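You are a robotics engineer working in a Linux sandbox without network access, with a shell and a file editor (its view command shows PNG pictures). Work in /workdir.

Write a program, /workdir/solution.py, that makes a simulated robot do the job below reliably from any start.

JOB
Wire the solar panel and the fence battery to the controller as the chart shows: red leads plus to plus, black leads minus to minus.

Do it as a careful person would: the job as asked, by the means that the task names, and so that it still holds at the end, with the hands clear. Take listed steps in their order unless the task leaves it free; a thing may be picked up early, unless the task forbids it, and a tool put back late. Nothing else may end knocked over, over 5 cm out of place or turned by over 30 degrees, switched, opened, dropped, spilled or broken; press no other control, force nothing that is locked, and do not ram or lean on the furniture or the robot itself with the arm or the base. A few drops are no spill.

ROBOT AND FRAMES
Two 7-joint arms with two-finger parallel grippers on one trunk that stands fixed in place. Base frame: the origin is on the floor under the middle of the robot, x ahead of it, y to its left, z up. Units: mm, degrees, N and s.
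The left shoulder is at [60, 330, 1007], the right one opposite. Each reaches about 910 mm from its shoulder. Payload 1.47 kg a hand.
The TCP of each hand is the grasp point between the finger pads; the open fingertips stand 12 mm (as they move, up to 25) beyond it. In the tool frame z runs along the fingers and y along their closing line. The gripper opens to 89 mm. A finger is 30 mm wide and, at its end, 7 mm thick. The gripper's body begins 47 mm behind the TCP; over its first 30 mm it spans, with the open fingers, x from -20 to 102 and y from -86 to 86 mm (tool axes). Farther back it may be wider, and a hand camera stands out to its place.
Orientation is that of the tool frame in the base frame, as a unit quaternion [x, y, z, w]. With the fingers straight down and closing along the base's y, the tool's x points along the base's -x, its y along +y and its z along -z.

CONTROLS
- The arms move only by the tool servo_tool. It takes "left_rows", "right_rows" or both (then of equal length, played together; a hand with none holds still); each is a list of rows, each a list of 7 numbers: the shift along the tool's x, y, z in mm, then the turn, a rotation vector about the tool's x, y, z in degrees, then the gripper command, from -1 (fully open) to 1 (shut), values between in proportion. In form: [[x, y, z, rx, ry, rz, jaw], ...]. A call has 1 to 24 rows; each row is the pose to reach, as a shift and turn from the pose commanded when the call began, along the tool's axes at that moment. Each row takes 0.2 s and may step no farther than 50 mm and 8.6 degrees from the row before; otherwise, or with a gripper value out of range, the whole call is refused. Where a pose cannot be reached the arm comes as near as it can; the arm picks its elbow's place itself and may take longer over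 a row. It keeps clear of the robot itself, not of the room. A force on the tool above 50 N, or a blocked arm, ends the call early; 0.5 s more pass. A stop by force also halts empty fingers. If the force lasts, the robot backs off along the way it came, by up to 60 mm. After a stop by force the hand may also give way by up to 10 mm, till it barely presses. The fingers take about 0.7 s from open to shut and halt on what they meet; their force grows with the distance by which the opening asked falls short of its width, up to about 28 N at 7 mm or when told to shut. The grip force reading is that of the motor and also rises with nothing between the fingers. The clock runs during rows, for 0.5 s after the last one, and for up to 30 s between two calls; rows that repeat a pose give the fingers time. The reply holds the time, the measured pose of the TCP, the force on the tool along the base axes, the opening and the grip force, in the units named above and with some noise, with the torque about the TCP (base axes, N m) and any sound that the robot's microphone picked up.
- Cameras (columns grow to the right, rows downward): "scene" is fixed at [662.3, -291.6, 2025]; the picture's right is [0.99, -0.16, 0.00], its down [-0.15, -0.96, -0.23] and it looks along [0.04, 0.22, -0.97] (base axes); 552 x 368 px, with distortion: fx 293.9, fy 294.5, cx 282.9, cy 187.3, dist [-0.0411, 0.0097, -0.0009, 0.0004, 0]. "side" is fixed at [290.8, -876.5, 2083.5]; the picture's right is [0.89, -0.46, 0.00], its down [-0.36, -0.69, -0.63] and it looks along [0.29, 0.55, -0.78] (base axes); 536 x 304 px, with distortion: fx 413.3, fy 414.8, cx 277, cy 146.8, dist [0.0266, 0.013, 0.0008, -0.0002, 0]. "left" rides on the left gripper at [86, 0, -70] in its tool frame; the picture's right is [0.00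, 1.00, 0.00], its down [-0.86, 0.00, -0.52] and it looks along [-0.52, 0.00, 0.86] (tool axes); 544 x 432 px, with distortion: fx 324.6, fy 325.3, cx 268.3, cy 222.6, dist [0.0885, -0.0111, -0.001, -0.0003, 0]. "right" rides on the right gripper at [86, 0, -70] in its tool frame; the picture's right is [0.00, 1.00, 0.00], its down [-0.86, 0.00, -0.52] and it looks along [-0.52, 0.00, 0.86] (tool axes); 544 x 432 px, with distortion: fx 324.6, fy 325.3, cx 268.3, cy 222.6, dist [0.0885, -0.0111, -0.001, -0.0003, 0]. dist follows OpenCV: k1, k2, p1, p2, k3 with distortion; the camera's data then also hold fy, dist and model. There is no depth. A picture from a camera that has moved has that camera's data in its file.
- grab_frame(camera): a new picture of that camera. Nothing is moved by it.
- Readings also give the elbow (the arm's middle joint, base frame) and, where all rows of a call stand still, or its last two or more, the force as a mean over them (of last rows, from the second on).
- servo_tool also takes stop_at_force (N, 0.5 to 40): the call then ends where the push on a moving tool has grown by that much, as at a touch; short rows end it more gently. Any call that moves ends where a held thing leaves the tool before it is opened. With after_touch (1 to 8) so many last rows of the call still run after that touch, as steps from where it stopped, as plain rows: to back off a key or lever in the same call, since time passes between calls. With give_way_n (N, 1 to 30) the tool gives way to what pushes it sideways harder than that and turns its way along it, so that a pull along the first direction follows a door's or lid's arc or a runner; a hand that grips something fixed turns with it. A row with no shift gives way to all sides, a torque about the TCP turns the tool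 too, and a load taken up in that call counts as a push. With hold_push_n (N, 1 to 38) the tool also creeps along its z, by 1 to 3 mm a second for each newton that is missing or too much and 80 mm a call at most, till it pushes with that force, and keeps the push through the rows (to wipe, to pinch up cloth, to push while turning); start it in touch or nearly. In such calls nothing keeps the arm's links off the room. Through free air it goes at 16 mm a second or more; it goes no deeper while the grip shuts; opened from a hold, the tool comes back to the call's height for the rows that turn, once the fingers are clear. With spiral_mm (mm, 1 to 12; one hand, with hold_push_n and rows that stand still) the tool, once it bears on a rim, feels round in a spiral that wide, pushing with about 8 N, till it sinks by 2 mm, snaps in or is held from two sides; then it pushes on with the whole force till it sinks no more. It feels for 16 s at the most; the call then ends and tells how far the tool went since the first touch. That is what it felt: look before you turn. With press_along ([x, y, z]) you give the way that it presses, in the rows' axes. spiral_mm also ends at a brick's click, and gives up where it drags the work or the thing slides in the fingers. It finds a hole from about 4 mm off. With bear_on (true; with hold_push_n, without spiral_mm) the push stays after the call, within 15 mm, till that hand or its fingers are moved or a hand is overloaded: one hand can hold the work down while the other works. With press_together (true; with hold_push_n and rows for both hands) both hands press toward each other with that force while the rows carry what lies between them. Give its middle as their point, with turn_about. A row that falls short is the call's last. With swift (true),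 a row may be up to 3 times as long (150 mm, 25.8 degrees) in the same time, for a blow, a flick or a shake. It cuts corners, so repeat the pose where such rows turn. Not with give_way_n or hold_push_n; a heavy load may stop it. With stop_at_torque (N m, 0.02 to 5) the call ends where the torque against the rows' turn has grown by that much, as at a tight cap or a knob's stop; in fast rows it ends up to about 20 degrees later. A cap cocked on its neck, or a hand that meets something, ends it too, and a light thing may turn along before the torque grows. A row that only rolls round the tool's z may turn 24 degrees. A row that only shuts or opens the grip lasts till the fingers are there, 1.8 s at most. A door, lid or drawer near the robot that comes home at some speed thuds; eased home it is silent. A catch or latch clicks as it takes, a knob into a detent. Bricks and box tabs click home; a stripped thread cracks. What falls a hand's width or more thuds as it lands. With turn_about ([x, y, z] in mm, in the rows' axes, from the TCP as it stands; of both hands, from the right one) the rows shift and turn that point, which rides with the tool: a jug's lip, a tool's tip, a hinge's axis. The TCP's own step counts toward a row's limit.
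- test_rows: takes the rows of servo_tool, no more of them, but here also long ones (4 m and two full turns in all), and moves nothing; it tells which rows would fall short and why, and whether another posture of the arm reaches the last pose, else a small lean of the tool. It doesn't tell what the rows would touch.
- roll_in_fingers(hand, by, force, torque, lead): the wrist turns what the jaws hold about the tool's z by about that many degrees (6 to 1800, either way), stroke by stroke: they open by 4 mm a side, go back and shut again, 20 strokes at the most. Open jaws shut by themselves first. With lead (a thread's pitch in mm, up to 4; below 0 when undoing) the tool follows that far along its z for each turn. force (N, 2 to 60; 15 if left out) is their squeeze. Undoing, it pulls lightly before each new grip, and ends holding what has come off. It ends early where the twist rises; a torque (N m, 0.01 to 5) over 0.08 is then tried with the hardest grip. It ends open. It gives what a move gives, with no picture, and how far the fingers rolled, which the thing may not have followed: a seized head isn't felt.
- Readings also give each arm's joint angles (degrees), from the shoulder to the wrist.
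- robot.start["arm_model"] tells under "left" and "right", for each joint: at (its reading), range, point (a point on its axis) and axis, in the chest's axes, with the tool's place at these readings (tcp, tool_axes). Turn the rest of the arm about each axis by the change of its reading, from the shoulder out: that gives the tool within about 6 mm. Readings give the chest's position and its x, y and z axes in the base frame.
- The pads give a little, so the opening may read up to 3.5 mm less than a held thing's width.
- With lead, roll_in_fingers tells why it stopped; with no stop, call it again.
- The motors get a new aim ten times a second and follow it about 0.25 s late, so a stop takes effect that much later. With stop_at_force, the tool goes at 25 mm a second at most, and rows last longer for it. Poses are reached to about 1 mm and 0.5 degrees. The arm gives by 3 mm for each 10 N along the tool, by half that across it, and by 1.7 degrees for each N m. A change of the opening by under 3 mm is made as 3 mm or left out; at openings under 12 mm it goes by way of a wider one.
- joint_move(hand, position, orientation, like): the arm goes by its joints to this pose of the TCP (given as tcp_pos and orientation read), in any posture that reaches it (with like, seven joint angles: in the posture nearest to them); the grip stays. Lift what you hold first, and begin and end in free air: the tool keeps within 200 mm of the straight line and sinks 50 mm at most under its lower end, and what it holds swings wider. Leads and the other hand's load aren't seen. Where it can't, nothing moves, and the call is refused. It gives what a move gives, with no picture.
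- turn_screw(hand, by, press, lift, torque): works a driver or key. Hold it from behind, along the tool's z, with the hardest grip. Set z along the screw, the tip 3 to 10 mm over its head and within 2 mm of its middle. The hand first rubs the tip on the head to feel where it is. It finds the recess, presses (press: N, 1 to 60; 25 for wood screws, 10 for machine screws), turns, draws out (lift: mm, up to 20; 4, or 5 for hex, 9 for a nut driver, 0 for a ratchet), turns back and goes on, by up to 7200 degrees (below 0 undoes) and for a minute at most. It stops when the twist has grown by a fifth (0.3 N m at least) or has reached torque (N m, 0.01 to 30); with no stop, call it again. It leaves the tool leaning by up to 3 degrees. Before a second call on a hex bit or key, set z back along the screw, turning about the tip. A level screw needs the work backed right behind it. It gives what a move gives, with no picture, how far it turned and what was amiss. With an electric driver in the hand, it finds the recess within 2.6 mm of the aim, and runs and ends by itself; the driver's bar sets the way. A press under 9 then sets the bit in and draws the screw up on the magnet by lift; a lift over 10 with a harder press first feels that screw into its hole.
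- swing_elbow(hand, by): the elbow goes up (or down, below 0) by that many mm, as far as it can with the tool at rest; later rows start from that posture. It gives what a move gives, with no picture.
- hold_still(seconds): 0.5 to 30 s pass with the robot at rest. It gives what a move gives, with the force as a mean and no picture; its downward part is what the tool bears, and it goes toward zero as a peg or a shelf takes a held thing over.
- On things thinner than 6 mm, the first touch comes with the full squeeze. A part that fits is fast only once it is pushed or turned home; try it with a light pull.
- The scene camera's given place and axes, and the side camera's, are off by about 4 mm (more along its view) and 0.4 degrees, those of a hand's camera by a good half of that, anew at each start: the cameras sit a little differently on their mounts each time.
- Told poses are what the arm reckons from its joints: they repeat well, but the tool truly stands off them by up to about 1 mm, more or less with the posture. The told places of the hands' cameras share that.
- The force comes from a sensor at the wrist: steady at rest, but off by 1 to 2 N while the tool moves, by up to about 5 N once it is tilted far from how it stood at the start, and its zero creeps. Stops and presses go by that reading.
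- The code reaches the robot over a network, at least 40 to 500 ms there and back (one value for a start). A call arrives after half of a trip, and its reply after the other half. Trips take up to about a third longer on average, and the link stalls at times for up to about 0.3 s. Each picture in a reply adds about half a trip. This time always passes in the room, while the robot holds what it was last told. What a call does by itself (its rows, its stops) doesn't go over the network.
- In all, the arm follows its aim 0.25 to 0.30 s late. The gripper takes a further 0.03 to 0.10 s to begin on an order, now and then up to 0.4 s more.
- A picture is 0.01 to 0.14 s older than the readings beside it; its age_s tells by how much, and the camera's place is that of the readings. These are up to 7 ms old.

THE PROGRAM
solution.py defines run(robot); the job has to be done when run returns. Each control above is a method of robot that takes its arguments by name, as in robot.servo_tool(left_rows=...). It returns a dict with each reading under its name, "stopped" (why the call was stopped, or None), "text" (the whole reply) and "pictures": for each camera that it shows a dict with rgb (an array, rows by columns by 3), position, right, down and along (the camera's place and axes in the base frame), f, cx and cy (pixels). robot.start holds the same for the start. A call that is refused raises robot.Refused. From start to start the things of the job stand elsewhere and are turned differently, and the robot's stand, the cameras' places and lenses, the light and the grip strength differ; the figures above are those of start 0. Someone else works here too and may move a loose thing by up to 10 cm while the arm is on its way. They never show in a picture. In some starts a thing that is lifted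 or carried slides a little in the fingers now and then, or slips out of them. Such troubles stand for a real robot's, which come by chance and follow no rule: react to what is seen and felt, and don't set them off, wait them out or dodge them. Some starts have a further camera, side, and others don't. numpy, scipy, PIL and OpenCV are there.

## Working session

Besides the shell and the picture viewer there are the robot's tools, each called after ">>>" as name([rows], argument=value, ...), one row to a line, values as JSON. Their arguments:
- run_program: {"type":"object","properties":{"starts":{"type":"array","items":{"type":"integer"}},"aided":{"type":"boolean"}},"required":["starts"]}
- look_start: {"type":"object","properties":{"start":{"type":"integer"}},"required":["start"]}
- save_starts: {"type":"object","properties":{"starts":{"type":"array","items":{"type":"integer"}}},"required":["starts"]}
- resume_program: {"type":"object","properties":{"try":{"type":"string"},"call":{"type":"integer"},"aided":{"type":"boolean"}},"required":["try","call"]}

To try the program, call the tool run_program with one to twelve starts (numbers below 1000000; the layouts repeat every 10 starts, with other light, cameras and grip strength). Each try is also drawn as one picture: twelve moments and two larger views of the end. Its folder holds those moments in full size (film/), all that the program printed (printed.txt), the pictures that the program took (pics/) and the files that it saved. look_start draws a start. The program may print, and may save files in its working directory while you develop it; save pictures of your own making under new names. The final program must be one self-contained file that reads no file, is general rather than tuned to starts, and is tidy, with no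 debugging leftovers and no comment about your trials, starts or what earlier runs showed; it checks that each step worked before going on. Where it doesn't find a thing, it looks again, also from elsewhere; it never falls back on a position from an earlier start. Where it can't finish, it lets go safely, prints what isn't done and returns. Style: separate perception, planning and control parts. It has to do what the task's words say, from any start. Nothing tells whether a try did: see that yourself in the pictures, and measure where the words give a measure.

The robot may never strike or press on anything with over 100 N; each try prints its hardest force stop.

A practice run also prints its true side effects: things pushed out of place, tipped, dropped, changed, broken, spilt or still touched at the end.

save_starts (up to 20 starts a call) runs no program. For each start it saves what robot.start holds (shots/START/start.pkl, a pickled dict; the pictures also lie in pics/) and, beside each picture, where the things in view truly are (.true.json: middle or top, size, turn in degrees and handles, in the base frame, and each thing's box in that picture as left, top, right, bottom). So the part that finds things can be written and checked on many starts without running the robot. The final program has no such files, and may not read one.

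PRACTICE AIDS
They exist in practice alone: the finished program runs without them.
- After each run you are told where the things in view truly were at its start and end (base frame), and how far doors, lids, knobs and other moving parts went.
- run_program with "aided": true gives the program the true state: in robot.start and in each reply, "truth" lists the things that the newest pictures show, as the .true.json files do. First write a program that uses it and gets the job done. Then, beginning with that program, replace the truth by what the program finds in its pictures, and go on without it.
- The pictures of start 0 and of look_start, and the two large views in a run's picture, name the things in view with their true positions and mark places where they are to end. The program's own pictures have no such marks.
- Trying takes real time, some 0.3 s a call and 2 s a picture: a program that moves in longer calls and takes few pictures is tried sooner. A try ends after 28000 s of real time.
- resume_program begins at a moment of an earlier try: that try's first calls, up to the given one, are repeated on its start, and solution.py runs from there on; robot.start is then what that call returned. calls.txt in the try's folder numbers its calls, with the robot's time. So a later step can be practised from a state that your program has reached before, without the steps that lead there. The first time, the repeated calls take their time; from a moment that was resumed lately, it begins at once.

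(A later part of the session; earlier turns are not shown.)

```bash
cd /workdir; ls; wc -l src/*; cat build.sh; cat src/a_parts.py
```

```text
build.sh
ctl.py
dev.py
ed.py
exp6.py
ins.py
kin.py
kit.py
layouts.py
lm.py
mont.py
old
pics
rm.py
runs
shots
solution.py
src
start0
t2.py
t3.py
t4.py
t5.py
t6.py
t7.py
t8.py
t9.py
tdev.py
tk.py
tk2.py
tk3.py
tplug.py
tpush.py
tr.py
view
x1.py
x2.py
x3.py
  214 src/a_parts.py
  223 src/b_perception.py
  211 src/c_leads.py
  393 src/d_planning.py
  208 src/e_control.py
  370 src/f_job.py
 1619 total
#!/bin/bash
cd /workdir; python - "$@" <<'P'
import sys
parts=[open('src/%s.py'%n).read().strip('\n') for n in 'a_parts b_perception c_leads d_planning e_control f_job'.split()]
s='\n\n\n'.join(parts)+'\n'
for extra in sys.argv[1:]: s+=open(extra).read()
open('solution.py','w').write(s); compile(s,'solution.py','exec'); print(len(s.split('\n')),'lines')
P
"""Wire the solar panel and the fence battery to the charge controller.

The parts, in order: dimensions and geometry, perception (pictures to poses),
planning (poses to grasps, pushes and paths), control (arm motions) and the job.
Lengths are in mm, angles in degrees, forces in N, all in the robot's base frame.
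"""
import itertools
from dataclasses import dataclass

import cv2
import numpy as np
from scipy.spatial.transform import Rotation

# ============================================================================
# Dimensions and geometry
# ============================================================================

UP = np.array([0.0, 0.0, 1.0])
LEFT, RIGHT = 1, -1

SOCKET_HEIGHT = 38.0        # of every socket's axis over the bench
SOCKET_PITCH = 45.0         # plus (red disc, on the left) to minus (black disc)
CONTROLLER_PAIR = 52.5      # from the controller's middle to that of either socket pair
BATTERY_SIZE = (98.0, 151.0, 106.0)
PLUG_WIDTH = 14.0
PLUG_NOSE = 13.0            # from a plug's middle to the front of its body
PLUG_TIP = 27.0             # ... to the tip of its pin, and back to the end of its boot
CORD_WIDTH = 4.5
CORD_LENGTH = 345.0
CORD_STEP = 7.5             # between the points that describe a cord

CAMERA_PLACE = np.array([86.0, 0.0, -70.0])     # in the tool frame
CAMERA_TILT = 31.0                              # tool tilt at which the camera looks straight down
FULL_OPENING = 89.0


def direction(heading):
    """The level unit vector of a heading, or of each in an array."""
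    angle = np.radians(heading)
    return np.stack([np.cos(angle), np.sin(angle), np.zeros_like(angle)], axis=-1)


def heading_of(vector):
    return np.degrees(np.arctan2(vector[..., 1], vector[..., 0]))


def wrapped(angle):
    return (angle + 180.0) % 360.0 - 180.0


def level_frame(heading):
    return np.column_stack([direction(heading), direction(heading + 90.0), UP])


def level_distance(a, b):
    return np.linalg.norm((np.asarray(a) - b)[..., :2], axis=-1)


def at_height(point, height):
    return np.array([point[0], point[1], height])


def grid_points(xs, ys, z=0.0):
    return np.array([(x, y, z) for x in xs for y in ys], float)


def tool_frame(heading, tilt):
    """The tool's axes with its camera side toward a heading and the fingers tilted that way from straight down."""
    ahead, angle = direction(heading), np.radians(tilt)
    x, z = ahead * np.cos(angle) + UP * np.sin(angle), ahead * np.sin(angle) - UP * np.cos(angle)
    return np.stack([x, np.cross(z, x), z], axis=-1)


def make_boxes(*extents):
    """Boxes from (x0, x1, y0, y1, z0, z1), each as its middle and three half axes."""
    spans = np.array(extents, float).reshape(-1, 3, 2)
    halves = np.abs(spans[..., 1] - spans[..., 0]) / 2
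    return np.concatenate([spans.mean(axis=2)[:, None], halves[:, None] * np.eye(3)], axis=1)


def placed(boxes, origin, frame):
    moved = boxes @ frame.T
    moved[:, 0] += origin
    return moved


def corners(boxes):
    signs = np.array(list(itertools.product((-1, 1), repeat=3)))
    return boxes[:, :1] + signs @ boxes[:, 1:]


def box_gaps(first, second):
    """For each of the first boxes its least gap to the second ones, by separating axes; below 0 they overlap."""
    a, b = np.broadcast_arrays(first[:, None], second[None])
    crossed = np.cross(a[:, :, 1:, None], b[:, :, None, 1:]).reshape(*a.shape[:2], 9, 3)
    axes = np.concatenate([a[:, :, 1:], b[:, :, 1:], crossed], axis=2)
    axes /= np.linalg.norm(axes, axis=-1, keepdims=True) + 1e-9
    along = np.abs(np.concatenate([a[:, :, :1] - b[:, :, :1], a[:, :, 1:], b[:, :, 1:]], axis=2)
                   @ axes.swapaxes(2, 3))
    return (along[:, :, 0] - along[:, :, 1:].sum(axis=2)).max(axis=-1).min(axis=1)


def point_gaps(points, boxes):
    """The distance of each point (rows) from each box (columns)."""
    halves = np.linalg.norm(boxes[:, 1:], axis=-1)
    local = np.einsum('nbj,bij->nbi', points[:, None] - boxes[:, 0], boxes[:, 1:]) / halves
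    return np.linalg.norm(np.maximum(np.abs(local) - halves, 0), axis=-1)


def fingertip_reach(opening):
    """How far the fingertips stand beyond the TCP."""
    return 25.0 - 12.5 * (max(opening - 31.0, 0.0) / 58.0) ** 2


def hand_boxes(opening):
    """The hand's shape in the tool frame; the four finger boxes come first."""
    inner, tip = opening / 2, fingertip_reach(opening)
    fingers, links = [], []
    for side in (1, -1):
        fingers += [(-15, 15, side * inner, side * (inner + 7), tip - 10, tip),
                    (-16, 16, side * inner, side * (inner + 15), tip - 45, tip - 10)]
    for spread, low, high in ((31, -20, -28), (42, -28, -36), (52, -36, -65)):
        half = min(inner + spread, 86)
        links.append((-16, 16, -half, half, high, low))
    return make_boxes(*fingers, *links, (-30, 30, -52, 52, -80, -47), (-60, 40, -52, 52, -250, -80),
                      (65, 104, -18, 18, -95, -47))


DEVICE_SHAPES = {   # x into the socket face, y to the left of its middle, z from the bench
    'controller': make_boxes((0, 90, -111, 111, 0, 90), (25, 65, -130, 130, 0, 8)),
    'panel': make_boxes((0, 60, -56, 56, 0, 90), (10, 50, -75, 75, 0, 8), (50, 115, -78, 78, 0, 90),
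                        (115, 180, -78, 78, 0, 150), (180, 250, -78, 78, 0, 215)),
    'battery': make_boxes((0, BATTERY_SIZE[0], -BATTERY_SIZE[1] / 2, BATTERY_SIZE[1] / 2, 0, BATTERY_SIZE[2])),
}
PLUG_SHAPE = make_boxes((-15, PLUG_NOSE, -7, 7, -7, 7), (-PLUG_TIP, PLUG_TIP, -4, 4, -4, 4))


@dataclass
class HandPose:
    """A place of the TCP, with the heading and tilt of tool_frame."""
    tcp: np.ndarray
    heading: float
    tilt: float

    @property
    def frame(self):
        return tool_frame(self.heading, self.tilt)

    def shifted(self, shift):
        return HandPose(self.tcp + shift, self.heading, self.tilt)

    def at_height(self, height):
        return HandPose(at_height(self.tcp, height), self.heading, self.tilt)


@dataclass
class Plug:
    """A plug's middle, and the heading in which its pin points."""
    middle: np.ndarray
    heading: float
    score: float = 0.0

    @property
    def boot(self):
        return self.middle - PLUG_TIP * direction(self.heading)

    @property
    def boxes(self):
        return placed(PLUG_SHAPE, self.middle, level_frame(self.heading))


@dataclass
class Lead:
    """A lead's loose plugs, its cord as a row of points from the first one, and the seated plug it ends in, if any."""
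    plugs: list
    cord: np.ndarray
    score: float = 0.0
    anchor: Plug = None

    @property
    def points(self):
        tips = [plug.middle + k * direction(plug.heading) for plug in self.plugs for k in (-12, 8, 24)]
        return np.vstack([self.cord, *tips])


@dataclass
class Socket:
    """The mouth of a socket, and the heading in which a plug goes in."""
    mouth: np.ndarray
    heading: float
    colour: str

    @property
    def seated_plug(self):
        return Plug(self.mouth - PLUG_NOSE * direction(self.heading), self.heading)


@dataclass
class Device:
    """A box with sockets: the middle of its socket face at their height, and the heading into it."""
    kind: str
    face: np.ndarray
    heading: float

    @property
    def boxes(self):
        return placed(DEVICE_SHAPES[self.kind], self.face - SOCKET_HEIGHT * UP, level_frame(self.heading))

    def socket(self, colour, pair=0):
        """The plus (red) or minus (black) socket; on the controller, of its LEFT or RIGHT pair."""
        offset = pair * CONTROLLER_PAIR + (0.5 if colour == 'red' else -0.5) * SOCKET_PITCH
        return Socket(self.face + offset * direction(self.heading + 90.0), self.heading, colour)
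```

```bash
cd /workdir; cat src/d_planning.py
```

```text
# ============================================================================
# Planning
# ============================================================================

SHOULDER = np.array([60.0, 330.0, 1007.0])
HAND_LENGTH = 247.0         # from the wrist to the TCP
ELBOW_OUT = 62.0            # with the elbow swung out this far, the wrist stays bent in all working poses
TRAVEL_HEIGHT = 150.0       # of the TCP over the bench: the fingertips pass over the battery
CARRY_HEIGHT = 75.0         # ... with a plug whose lead is seated at its other end
TOW_HEIGHT = 265.0          # ... with a plug whose lead trails
STAND_OFF = 28.0            # from the pin's tip to the socket while the camera checks both
LONGEST_HANG = 230.0        # what hangs farther than this from the hand trails on the bench
LAID = 0.85                 # the share of its hanging length over which a lead is laid down
WORK_STRIP = 165.0          # the depth of bench in front of the controller that the plans count on


@dataclass
class Grasp:
    """Where the hand takes a plug or a cord, and its opening on the way there."""
    pose: HandPose
    opening: float


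@dataclass
class Handle:
    """A place on a cord, or a plug, by which a lead can be moved."""
    point: np.ndarray
    heading: float          # of the cord or the plug
    pointing: float         # toward the lead's loose tips
    hang: float             # how far the hand lifts it
    slack: float            # the length of cord from here to the lead's far end
    plug: Plug = None


@dataclass
class Clutter:
    """What a grasp on a lead has to miss: boxes that stand firm, loose plugs, and points along the other lead."""
    obstacles: np.ndarray
    plugs: list
    cords: np.ndarray

    def without(self, plug):
        return Clutter(self.obstacles, [other for other in self.plugs if other is not plug], self.cords)


def azimuth(point, side):
    return heading_of(point - SHOULDER * (1, side, 1))


def in_reach(pose, side):
    """Whether the arm gets to a pose with some stretch and wrist roll to spare."""
    along = pose.frame[..., 2]
    to_shoulder = SHOULDER * (1, side, 1) - (pose.tcp - HAND_LENGTH * along)
    axial, radial = (to_shoulder * along).sum(axis=-1), np.linalg.norm(np.cross(to_shoulder, along), axis=-1)
    roll = side * (pose.heading - azimuth(pose.tcp, side))
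    return (np.hypot(axial, radial - 76) <= 628) & (-145 <= roll) & (roll <= 120)


def elbow_correction(elbow, pose, side):
    """How far the elbow has to rise to stand at ELBOW_OUT from the top of its circle."""
    shoulder = SHOULDER * (1, side, 1)
    axis = pose.tcp - HAND_LENGTH * pose.frame[:, 2] - shoulder
    axis /= np.linalg.norm(axis)
    radial = elbow - shoulder - ((elbow - shoulder) @ axis) * axis
    return float(np.linalg.norm(radial) * np.cos(np.radians(ELBOW_OUT)) * np.hypot(*axis[:2]) - radial[2])


def waypoints(poses, step, turn):
    """The poses after the first, with others between them so that no step is longer or turns more than given."""
    way = []
    for start, end in zip(poses, poses[1:]):
        shift, heading, tilt = end.tcp - start.tcp, end.heading - start.heading, end.tilt - start.tilt
        count = int(np.ceil(max(np.linalg.norm(shift) / step, np.hypot(heading, tilt) / turn)))
        way += [HandPose(start.tcp + k * shift, start.heading + k * heading, start.tilt + k * tilt)
                for k in np.linspace(0, 1, count + 1)[1:]]
    return way


def clearance(poses, shape, obstacles):
    """The least gap between the obstacles and a shape, given in the tool frame, at any of the poses."""
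    return box_gaps(np.vstack([placed(shape, pose.tcp, pose.frame) for pose in poses]), obstacles).min()


def reachable(pose, side):
    """The pose itself if it is in reach; else one that is tilted, or tilted and lowered, until it is."""
    options = (HandPose(pose.tcp - drop * UP, pose.heading, pose.tilt + lean)
               for drop in np.arange(0.0, 201.0, 20.0) for lean in (0, 15, -15, 30, -30, 45))
    return next((option for option in options if option.tilt < 60 and in_reach(option, side)), pose)


def route(poses, side, shape, obstacles, lowest):
    """A way from the first pose to the last over those between, raised until it is clear of the obstacles."""
    for height in lowest + np.arange(0.0, 250.0, 25.0):
        raised = [pose if pose.tcp[2] >= height else reachable(pose.at_height(height), side) for pose in poses]
        if clearance([raised[0], *waypoints(raised, 20, 15)], shape, obstacles) > 10:
            break
    return [*raised, poses[-1]]


# ---- Views -----------------------------------------------------------------

def camera_pose(position, heading, tilt):
    return HandPose(np.asarray(position, float) - tool_frame(heading, tilt) @ CAMERA_PLACE, heading, tilt)


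def view_pose(target, side, obstacles, headings, tilts, distances):
    """The first of these poses that is in reach and clear and has the camera aimed at a target; else None."""
    for distance, tilt, heading in itertools.product(distances, tilts, headings):
        position = target - distance * tool_frame(heading, tilt - CAMERA_TILT)[:, 2]
        pose = camera_pose(position, heading, tilt)
        in_sight = point_gaps(np.linspace(target, position, 30)[3:], obstacles).min() > 5
        if in_sight and in_reach(pose, side) and clearance([pose], hand_boxes(FULL_OPENING), obstacles) > 12:
            return pose
    return None


# ---- Grasps ----------------------------------------------------------------

def pad_pose(corner, heading, tilt):
    """The pose that puts the shut pads' lowest corner, the one away from the camera, at a point."""
    return HandPose(corner - tool_frame(heading, tilt) @ (-15, 0, fingertip_reach(0)), heading, tilt)


def grip_pose(plug, tilt):
    """The pose that holds a plug by its sides, with the fingers ending short of its nose."""
    behind = 30 * np.cos(np.radians(tilt)) - 7
    return pad_pose(plug.middle - behind * direction(plug.heading) - 5.5 * UP, plug.heading, tilt)


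def held_shape(tilt):
    """The shape of a hand with a plug in it, in the tool frame."""
    pose = grip_pose(Plug(np.zeros(3), 0.0), tilt)
    return np.vstack([hand_boxes(PLUG_WIDTH), placed(PLUG_SHAPE, -pose.tcp @ pose.frame, pose.frame.T)])


def grasp_fits(grasp, side, clutter):
    """Whether a grasp is in reach, with the hand clear of the obstacles and nothing else at or between the fingers."""
    shape, tip = hand_boxes(grasp.opening), fingertip_reach(0)
    jaws = make_boxes((-15, 15, -grasp.opening / 2, grasp.opening / 2, tip - 45, tip))
    return (in_reach(grasp.pose, side) and clearance([grasp.pose], shape, clutter.obstacles) > 6
            and np.all(point_gaps(clutter.cords, placed(jaws, grasp.pose.tcp, grasp.pose.frame)) > CORD_WIDTH)
            and all(clearance([grasp.pose], np.vstack([shape[:4], jaws]), plug.boxes) > 1 for plug in clutter.plugs))


def plug_grasp(plug, side, clutter):
    """A grasp in which a lying plug can be put into a socket, or None."""
    grasps = (Grasp(grip_pose(plug, tilt), opening) for opening in (36, 24) for tilt in (20, 30, 42, 10))
    return next((grasp for grasp in grasps if grasp_fits(grasp, side, clutter)), None)


def caught_at(lead, battery):
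    """The index of the point where a free lead's cord lies hard against the battery, maybe under its edge; or None."""
    gaps = point_gaps(lead.cord, battery.boxes)
    return gaps.argmin() if lead.anchor is None and gaps.min() < 4 else None


def handles(lead, best=None):
    """The places by which a lead can be moved, nearest to a point of its cord: its middle, or behind its loose plug."""
    cord, last, free = lead.cord, len(lead.cord) - 1, lead.anchor is None
    if best is None:
        best = last // 2 if free else 5
    ends = (cord[0] + cord[-1]) / 2 if free else cord[0]
    ranked = []
    for k in range(3, last - 2):
        hang = min(CORD_STEP * (max(k, last - k) if free else k) + 2 * PLUG_TIP, LONGEST_HANG)
        ranked.append((abs(k - best), Handle(
            cord[k], heading_of(cord[k + 1] - cord[k - 1]), heading_of(ends - cord[k]),
            hang if free or k <= last // 4 else 30.0, CORD_STEP * (last - k))))
    for plug in lead.plugs:
        ranked.append((last if free else 5, Handle(plug.middle, plug.heading, plug.heading,
                                                   LONGEST_HANG if free else 20.0, CORD_LENGTH, plug)))
    return [handle for _, handle in sorted(ranked, key=lambda pair: pair[0])]


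def handle_grasp(handle, side, clutter, bench):
    """Any grasp on a handle, or None. A plug may be taken askew, since it is only to be laid down elsewhere."""
    skews, length = ((0, 25, -25), 0) if handle.plug is None else ((0, 20, -20, 40, -40, 60, -60), 2 * PLUG_TIP)
    headings = sorted(wrapped(handle.heading + np.array([0.0, 180.0])), key=abs)
    for skew, tilt, heading in itertools.product(skews, (20, 5, 35, 48), headings):
        corner = at_height(handle.point - 4 * direction(heading + skew), bench + 1.5)
        grasp = Grasp(pad_pose(corner, heading + skew, tilt), 26 + 0.8 * length * abs(np.sin(np.radians(skew))))
        if grasp_fits(grasp, side, clutter.without(handle.plug)):
            return grasp
    return None


# ---- Carrying leads --------------------------------------------------------

def socket_view_pose(socket):
    """The pose from which the camera sees both the held plug and the socket before it."""
    middle = socket.mouth - (STAND_OFF + PLUG_TIP) * direction(socket.heading) + 12 * UP
    return grip_pose(Plug(middle, socket.heading), 42)


def tow_poses(start, socket, side, device, bench, bench_front):
    """The poses that take a lead's first plug round a device to a socket.

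    They run high, so that the other plug trails closely and is left in the open, not drawn against the device or
    off the bench, and they come down before the device, so that the cord does not drape over it.
    """
    goal = socket_view_pose(socket)
    outline_points = corners(device.boxes).reshape(-1, 3)
    front, outer = outline_points[:, 0].min(), (side * outline_points[:, 1]).max()
    lane, inner = min(goal.tcp[0] + 10, front - 40), side * socket.mouth[1] + 215
    wide = max(side * start.tcp[1] - 30, outer + 70, inner + 130)
    aside = [HandPose(np.array([start.tcp[0], side * wide, 0]), start.heading, start.tilt)]
    behind = start.tcp[0] > front and side * start.tcp[1] < outer + 30
    high = [HandPose(np.array([max(lane, bench_front + 50), side * y, bench + TOW_HEIGHT]), -side * 35.0, start.tilt)
            for y in (wide, inner)]
    low = [HandPose(np.array([lane, goal.tcp[1] + side * 50, goal.tcp[2] + 20]), -side * 15.0, start.tilt)]
    way = aside * bool(behind) + high + low * bool(lane < goal.tcp[0])
    return [start, *(reachable(pose, side) for pose in way), goal]


def laying_place(home, handle, anchor, clutter, bench_front):
    """A clear place near home for the tips of a lead that hangs from a handle and will lie toward the robot."""
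    tips = home + grid_points(np.arange(-60.0, 301.0, 15.0), np.arange(-300.0, 301.0, 15.0))
    strips = np.vstack([make_boxes((x - LAID * handle.hang, x, y - 35, y + 35, z, z + 60)) for x, y, z in tips])
    cost = 0.05 * level_distance(tips, home) + 3 * np.maximum(50 - box_gaps(strips, clutter.obstacles), 0)
    cost += 20 * np.maximum(bench_front - (tips[:, 0] - LAID * handle.hang), 0)
    cost += 1.5 * np.maximum(25 - point_gaps(clutter.cords, strips).min(axis=0, initial=25), 0)
    if anchor is not None:
        cost += 5 * np.maximum(np.linalg.norm(tips + handle.hang * UP - anchor.boot, axis=1) - handle.slack + 30, 0)
    return tips[cost.argmin()]


def laying_poses(tip, handle, grasp, side):
    """The poses that set a hanging lead down tips first, pointing ahead, and lay it toward the robot."""
    heading = float(np.clip(wrapped(grasp.pose.heading - handle.pointing), -95, 95))
    return [reachable(pad_pose(tip + np.array([-back, 0, up]) * handle.hang + 8 * UP, heading, grasp.pose.tilt), side)
            for back, up in ((0, 1), (0.15, 0.85), (0.55, 0.55), (LAID, 0))]


# ---- Sliding the battery ---------------------------------------------------
# A state of the battery is its middle and heading, (x, y, z, heading). A push runs on an arc: it sets out at a turn
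# from the battery's heading and bends by so many degrees for each mm.

ON_FRONT, ON_RIGHT, ON_BACK, ON_LEFT = 0.0, 90.0, 180.0, 270.0
PUSH_STANCES = {    # the height of the touch over the sockets, the hand's tilt and its opening
    ON_FRONT: (2, 28, 80), ON_RIGHT: (28, 12, 50), ON_BACK: (22, -6, 80), ON_LEFT: (28, -12, 50)}
PUSH_BENDS = (0.0, 0.15, -0.15, 0.3, -0.3, 0.45, -0.45)
PUSH_LENGTHS = np.arange(0.0, 181.0, 10.0)
MAY_SHIFT, MAY_TURN = 46.0, 27.0    # how far from where it stood the battery may end
BATTERY_OUTLINE = BATTERY_SIZE * np.vstack([grid_points((-0.5, 0.5), (-0.5, 0, 0.17, 0.33)),
                                            grid_points(np.linspace(-0.5, 0.5, 7), (0.5,))])


def battery_state(battery):
    return np.array([*(battery.face + BATTERY_SIZE[0] / 2 * direction(battery.heading)), battery.heading])


def battery_at(state):
    return Device('battery', state[:3] - BATTERY_SIZE[0] / 2 * direction(state[3]), state[3])


def battery_boxes(states):
    return np.vstack([battery_at(state).boxes for state in states])


def pushed(states, turn, bend, length):
    swing = bend * length
    chord = (length * np.sinc(swing / 360))[..., None] * direction(states[..., 3] + turn + swing / 2)
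    return np.concatenate([states[..., :3] + chord, (states[..., 3] + swing)[..., None]], axis=-1)


def push_pose(states, turn, short=0.0):
    """The right hand's pose with the front or rear edges of both fingertips on a side of the battery, or short of it."""
    rise, tilt, opening = PUSH_STANCES[turn]
    heading, to_side = states[..., 3] + turn % 180, BATTERY_SIZE[1 if turn % 180 else 0] / 2
    touch = states[..., :3] - (to_side + short) * direction(states[..., 3] + turn) + rise * UP
    return HandPose(touch - tool_frame(heading, tilt) @ (15 * np.sign(tilt), 0, fingertip_reach(opening)), heading, tilt)


def push_effort(turn, length):
    return (length > 0) * (8 + 6 * (turn == ON_BACK)) + 0.03 * length


def penalty(excesses):
    """What a state costs whose measures exceed their limits by so much, or come near to them."""
    return sum(np.maximum(excess + 8, 0) + 3 * np.maximum(excess, 0) for excess in excesses)


@dataclass
class Push:
    start: np.ndarray
    turn: float
    bend: float
    length: float

    @property
    def states(self):
        return pushed(self.start, self.turn, self.bend, PUSH_LENGTHS[PUSH_LENGTHS <= self.length])

    @property
    def opening(self):
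        return PUSH_STANCES[self.turn][2]


class BatteryPlanner:
    """Plans to slide the battery aside for the wiring, where it is in the way, and back to its place afterward."""

    def __init__(self, home, controller, fixed, bench_front):
        self.home, self.fixed, self.bench_front = home, fixed, bench_front
        self.socket = controller.socket('black', RIGHT)

    def outline(self, states):
        """Points round the battery: how far before the controller's last socket they lie, and how far to its right."""
        local = (self.socket.mouth - spread(states, BATTERY_OUTLINE)) @ level_frame(self.socket.heading)
        return local[..., 0], local[..., 1]

    def cord_needed(self, states):
        """The length of cord from that socket round the battery's left end to its own minus socket."""
        depth, width, _ = BATTERY_SIZE
        marks = np.array([(-depth / 2 - 55, -SOCKET_PITCH / 2, 0), (-depth / 2, width / 2, 0), (depth / 2, width / 2, 0)])
        end, *left_corners = spread(states, marks).swapaxes(0, 1)
        start, length = self.socket.mouth - 55 * direction(self.socket.heading), 30.0
        for corner in left_corners:
            in_the_way = np.cross(end - start, corner - start)[:, 2] < 0
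            length += in_the_way * level_distance(end, corner)
            end = np.where(in_the_way[:, None], corner, end)
        return length + level_distance(start, end)

    def crowding(self, states):
        """How far each state reaches into the room that the controller's plugs and their cords need."""
        before, right = self.outline(states)
        return np.minimum(56 - before, 16 - right).max(axis=1)

    def wiring_excesses(self, states):
        """For the wiring it has to leave room for the hand and before itself, in a cord's reach and facing the robot."""
        before, right = self.outline(states)
        return [np.minimum(before - 15, 67 - right).max(axis=1), before.max(axis=1) - 118,
                self.cord_needed(states) - (CORD_LENGTH - 50), np.abs(wrapped(states[:, 3] - self.socket.heading + 6)) - 46]

    def resting_excesses(self, states):
        """In the end it has to stand in its place, clear of the controller's plugs and with the cords slack."""
        return [level_distance(states, self.home) - MAY_SHIFT, np.abs(wrapped(states[:, 3] - self.home[3])) - MAY_TURN,
                self.crowding(states), self.cord_needed(states) - (CORD_LENGTH - 10)]

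    def return_costs(self, states, turn):
        """For each state, the least cost of bringing it to rest with at most one push on a side."""
        bends, lengths = np.meshgrid(PUSH_BENDS, PUSH_LENGTHS)
        ends = pushed(states[:, None, None], turn, bends, lengths)
        excesses = np.reshape(self.resting_excesses(ends.reshape(-1, 4)), (-1, *ends.shape[:3]))
        free = np.logical_and.accumulate(in_reach(push_pose(ends, turn, 20), RIGHT) & (excesses[2] < 0), axis=1)
        return np.where(free | (lengths == 0), penalty(excesses) + push_effort(turn, lengths), np.inf).min(axis=(1, 2))

    def pushes_aside(self, battery):
        def cost(states):
            costs = penalty(self.wiring_excesses(states))
            hopeful = costs < costs.min() + 16
            cells, index = np.unique(np.round(states[hopeful] / 5), axis=0, return_inverse=True)
            back = np.minimum(self.return_costs(5 * cells, ON_RIGHT), self.return_costs(5 * cells, ON_BACK))
            costs[hopeful] += np.minimum(back, 300)[index.ravel()] - 300
            return costs

        start = battery_state(battery)
        return self.cheapest(start, PUSH_STANCES, cost) if np.max(self.wiring_excesses(start[None])) > 0 else []

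    def pushes_back(self, battery):
        start = battery_state(battery)
        if np.max(self.resting_excesses(start[None])[:2]) <= 0:
            return []
        return self.cheapest(start, (ON_RIGHT, ON_BACK, ON_LEFT), lambda states: penalty(self.resting_excesses(states)))

    def free_length(self, start, turn, bend):
        """How far a push can go with the hand in reach, the battery on the bench and neither meeting a fixed thing."""
        push = Push(start, turn, bend, PUSH_LENGTHS[-1])
        gaps, shape = box_gaps(battery_boxes(push.states), self.fixed), hand_boxes(push.opening)
        for k, state in enumerate(push.states):
            pose = push_pose(state, turn, 0 if k else 12)
            if (gaps[k] < min(5, gaps[0] - 0.5) or state[0] < min(self.bench_front + 55, start[0])
                    or not in_reach(pose, RIGHT) or clearance([pose], shape, self.fixed) < 6):
                return PUSH_LENGTHS[max(k - 1, 0)]
        return push.length

    def cheapest(self, start, turns, cost):
        """The one or two pushes that lower a cost of states most for their effort; none if none is worth it."""
        arcs = list(itertools.product(turns, PUSH_BENDS))
        firsts = np.array([(*arc, length) for arc in arcs
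                           for length in PUSH_LENGTHS[PUSH_LENGTHS <= self.free_length(start, *arc)]])
        seconds = np.array([(*arc, length) for arc in arcs for length in PUSH_LENGTHS])
        halfway = pushed(start, *firsts.T)
        ends = pushed(halfway[:, None], *seconds.T)
        costs = cost(ends.reshape(-1, 4)).reshape(ends.shape[:2])
        costs += push_effort(firsts[:, :1], firsts[:, 2:]) + push_effort(seconds[:, 0], seconds[:, 2])
        free = {}
        for i, j in zip(*np.unravel_index(np.argsort(costs, axis=None), costs.shape)):
            turn, bend, length = seconds[j]
            if length and (i, turn, bend) not in free:
                free[i, turn, bend] = self.free_length(halfway[i], turn, bend)
            if not length or length <= free[i, turn, bend]:
                return [push for push in (Push(start, *firsts[i]), Push(halfway[i], *seconds[j])) if push.length]
```

```bash
cd /workdir; cat src/e_control.py
```

```text
# ============================================================================
# Control
# ============================================================================

GUARD_FORCE = 12.0          # ends any slow move near the things on the bench
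TUG_FORCE = 25.0            # more than it takes to draw a cord from under the battery's edge
SLIDE_FORCE = 36.0          # more than it takes to slide the battery
IN_HOLE = 4.5               # a pin that has gone this far past the socket's face is in the hole
PUSH_STEPS = [(18, 0)] * 7 + [(20, rock) for rock in (2, 0, -2, 0, 4, 4, 0, -4, -4, 0)] + [
    (26, rock) for rock in (0, 3, 6, 6, 3, 0, -3, -6, -6, -3, 0, 0)]        # each a force and a tilt about the pin


class Setback(Exception):
    """A step has not worked out; the job recovers from it and tries again."""


class Arm:
    """One arm with its gripper and camera, and their latest readings."""

    def __init__(self, robot, side):
        self.robot, self.side = robot, side
        self.name = 'left' if side == LEFT else 'right'
        self.asked_opening = FULL_OPENING
        self.mount_error = np.zeros(3)
        self.read(robot.start)

    def read(self, reply):
        self.reply = reply
        self.frame = Rotation.from_quat(reply[f'{self.name}_orientation']).as_matrix()
        self.pose = HandPose(np.array(reply[f'{self.name}_tcp_pos'], float),
                             float(wrapped(heading_of(self.frame[:, 1]) + 90.0)),
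                             float(np.degrees(np.arctan2(self.frame[2, 0], -self.frame[2, 2]))))
        self.force = np.array(reply[f'{self.name}_ft_force'], float)
        self.elbow = np.array(reply[f'{self.name}_elbow'], float)
        self.opening = reply[f'{self.name}_width']

    def call(self, control, **arguments):
        try:
            self.read(control(**arguments))
        except self.robot.Refused as refusal:
            raise Setback(f'a move was refused ({refusal})') from None

    def move(self, *poses, step=36.0, rest=0, **options):
        """Pass through poses; False if the move was stopped or fell short."""
        way = waypoints([self.pose, *poses], step, 7.0) + [poses[-1] if poses else self.pose] * rest
        jaw = 1 - 2 * self.asked_opening / FULL_OPENING
        for first in range(0, len(way), 24):
            part = way[first:first + 24]
            rows = [[*((pose.tcp - self.pose.tcp) @ self.frame).tolist(),
                     *Rotation.from_matrix(self.frame.T @ pose.frame).as_rotvec(degrees=True).tolist(), jaw]
                    for pose in part]
            self.call(self.robot.servo_tool, **{f'{self.name}_rows': rows}, **options)
            if self.reply['stopped'] or np.linalg.norm(self.pose.tcp - part[-1].tcp) > 12:
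                return False
        return True

    def shift(self, shift, **options):
        return self.move(self.pose.shifted(shift), **options)

    def go(self, *poses, **options):
        """Pass through poses, and take it as a setback if that fails."""
        if not self.move(*poses, **options):
            raise Setback('the hand met something' if self.reply['stopped'] else 'the arm fell short of its goal')

    def creep(self, *poses):
        self.go(*poses, step=20, stop_at_force=GUARD_FORCE)

    def travel(self, goal, obstacles, bench):
        """Take the empty hand to a pose over the bench, in legs after each of which the elbow is set back."""
        shape = hand_boxes(max(self.opening, self.asked_opening))
        for leg in waypoints([self.pose, *route([self.pose, goal], self.side, shape, obstacles, bench + TRAVEL_HEIGHT)],
                             200, 40):
            self.go(leg)
            correction = elbow_correction(self.elbow, self.pose, self.side)
            if abs(correction) > 25:
                self.call(self.robot.swing_elbow, hand=self.name, by=correction)

    def swing(self, pose):
        """Go by the joints to a pose in free air, with the elbow out so that the wrist stays bent."""
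        turn = azimuth(pose.tcp, self.side)
        self.call(self.robot.joint_move, hand=self.name, position=pose.tcp.tolist(),
                  orientation=Rotation.from_matrix(pose.frame).as_quat().tolist(),
                  like=[-self.side * turn - 95, 60, 118, 135, -70, 70, self.side * (pose.heading - turn) + 50])

    def grip(self, opening):
        self.asked_opening = opening
        self.move(rest=2)

    @property
    def holds_plug(self):
        return self.asked_opening == 0 and abs(self.opening - PLUG_WIDTH) < 2.5

    def look(self):
        picture = self.robot.grab_frame(camera=self.name)['pictures'][self.name]
        return View(picture, self.pose.tcp, self.frame, self.opening, self.mount_error)

    def calibrate(self, views):
        """Correct the camera's place, in these views and all later ones, by where they show the open fingers."""
        error, _ = mount_error(views)
        self.mount_error = self.mount_error + error
        for view in views:
            view.position = view.position + view.tool @ error


def take(arm, grasp, obstacles, bench, lift):
    """Come down on a grasp until the fingertips touch, rise by lift and shut; gives the height over the plan's."""
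    arm.asked_opening = grasp.opening
    arm.travel(grasp.pose.at_height(bench + TRAVEL_HEIGHT), obstacles, bench)
    arm.creep(grasp.pose.shifted(18 * UP))
    arm.move(grasp.pose.shifted(-7 * UP), step=2, stop_at_force=4)
    if arm.pose.tcp[2] - grasp.pose.tcp[2] > 6:
        raise Setback('the fingers came down on something')
    arm.shift(lift * UP)
    arm.grip(0)
    return arm.pose.tcp[2] - grasp.pose.tcp[2]


def let_go(arm, opening, away):
    """Open the fingers a little and draw the hand off."""
    arm.grip(opening)
    arm.shift(away, step=20)


class Insertion:
    """Seats a held plug by feel, given the pose at which its pin's tip meets the mouth of the socket."""

    def __init__(self, arm, touch, mouth):
        self.arm, self.touch = arm, touch
        self.ahead = direction(touch.heading)
        self.tip = (mouth - touch.tcp) @ touch.frame
        self.unloaded = arm.force

    @property
    def depth(self):
        return (self.arm.pose.tcp - self.touch.tcp) @ self.ahead

    @property
    def push(self):
        return (self.unloaded - self.arm.force) @ self.ahead

    def carry_out(self):
        """True if the plug has snapped in and stays there."""
        self.arm.creep(self.touch.shifted(-18 * self.ahead), self.touch.shifted(-5 * self.ahead))
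        self.unloaded = self.arm.force
        self.arm.move(self.touch.shifted(7 * self.ahead), step=1.5, stop_at_force=7)
        snapped = self.find_hole() and self.push_home()
        self.ease_off()
        return snapped and self.holds_against_pull()

    def press(self, force, rock=0.0):
        """One small step toward a push of this force, giving way to side loads and tilted about the pin by rock."""
        arm = self.arm
        sideways = arm.force - self.unloaded + self.push * self.ahead
        tip = (arm.pose.tcp + arm.frame @ self.tip + np.clip(0.3 * sideways, -1.2, 1.2)
               + np.clip(0.5 * (force - self.push), -1, 2) * self.ahead)
        heading, tilt = self.touch.heading, self.touch.tilt + rock
        arm.move(HandPose(tip - tool_frame(heading, tilt) @ self.tip, heading, tilt), step=1, rest=2)

    def ease_off(self):
        self.arm.shift(-0.35 * max(self.push, 0) * self.ahead, step=2, rest=2)

    def find_hole(self):
        """Let the pin slide into the hole, or else feel round for it."""
        for width in (None, 4, 10):
            if width is not None:
                self.ease_off()
                self.arm.move(rest=2, hold_push_n=9, spiral_mm=width, press_along=(self.ahead @ self.arm.frame).tolist())
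            for _ in range(3):
                if self.depth < IN_HOLE:
                    self.press(11)
            if self.depth >= IN_HOLE:
                return True
        return False

    def push_home(self):
        """Push ever harder, and rock a plug that binds, until it is heard to snap in."""
        for force, rock in PUSH_STEPS:
            if 'snap' in self.arm.reply['text'] or self.depth > 22 or not self.arm.holds_plug:
                break
            self.press(force, rock)
        return 'snap' in self.arm.reply['text']

    def holds_against_pull(self):
        start = self.depth
        self.arm.shift(-(3 + 0.35 * max(self.push, 0)) * self.ahead, step=1, rest=2)
        held = start - self.depth < 2.2 and self.push < -1.5
        self.arm.shift(3 * self.ahead, step=1.5)
        return held


def slide_battery(arm, push, obstacles, bench):
    """Make a push and draw the hand off again."""
    poses = [push_pose(state, push.turn) for state in push.states]
    start = push_pose(push.start, push.turn, short=12)
    arm.asked_opening = push.opening
    arm.travel(start.at_height(bench + TRAVEL_HEIGHT), obstacles, bench)
    arm.creep(start)
    arm.move(*poses, stop_at_force=SLIDE_FORCE)
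    for _ in range(3):      # the arm gives under the load, so the hand lags
        if (arm.reply['stopped'] or level_distance(arm.pose.tcp, poses[-1].tcp) < 3
                or np.linalg.norm(arm.force) > SLIDE_FORCE):
            break
        arm.move(poses[-1], step=5, stop_at_force=SLIDE_FORCE - 10)
    back = arm.pose.shifted(-12 * direction(push.states[-1, 3] + push.turn))
    for _ in range(3):
        if level_distance(arm.pose.tcp, back.tcp) > 3:
            arm.move(back, step=7)
```

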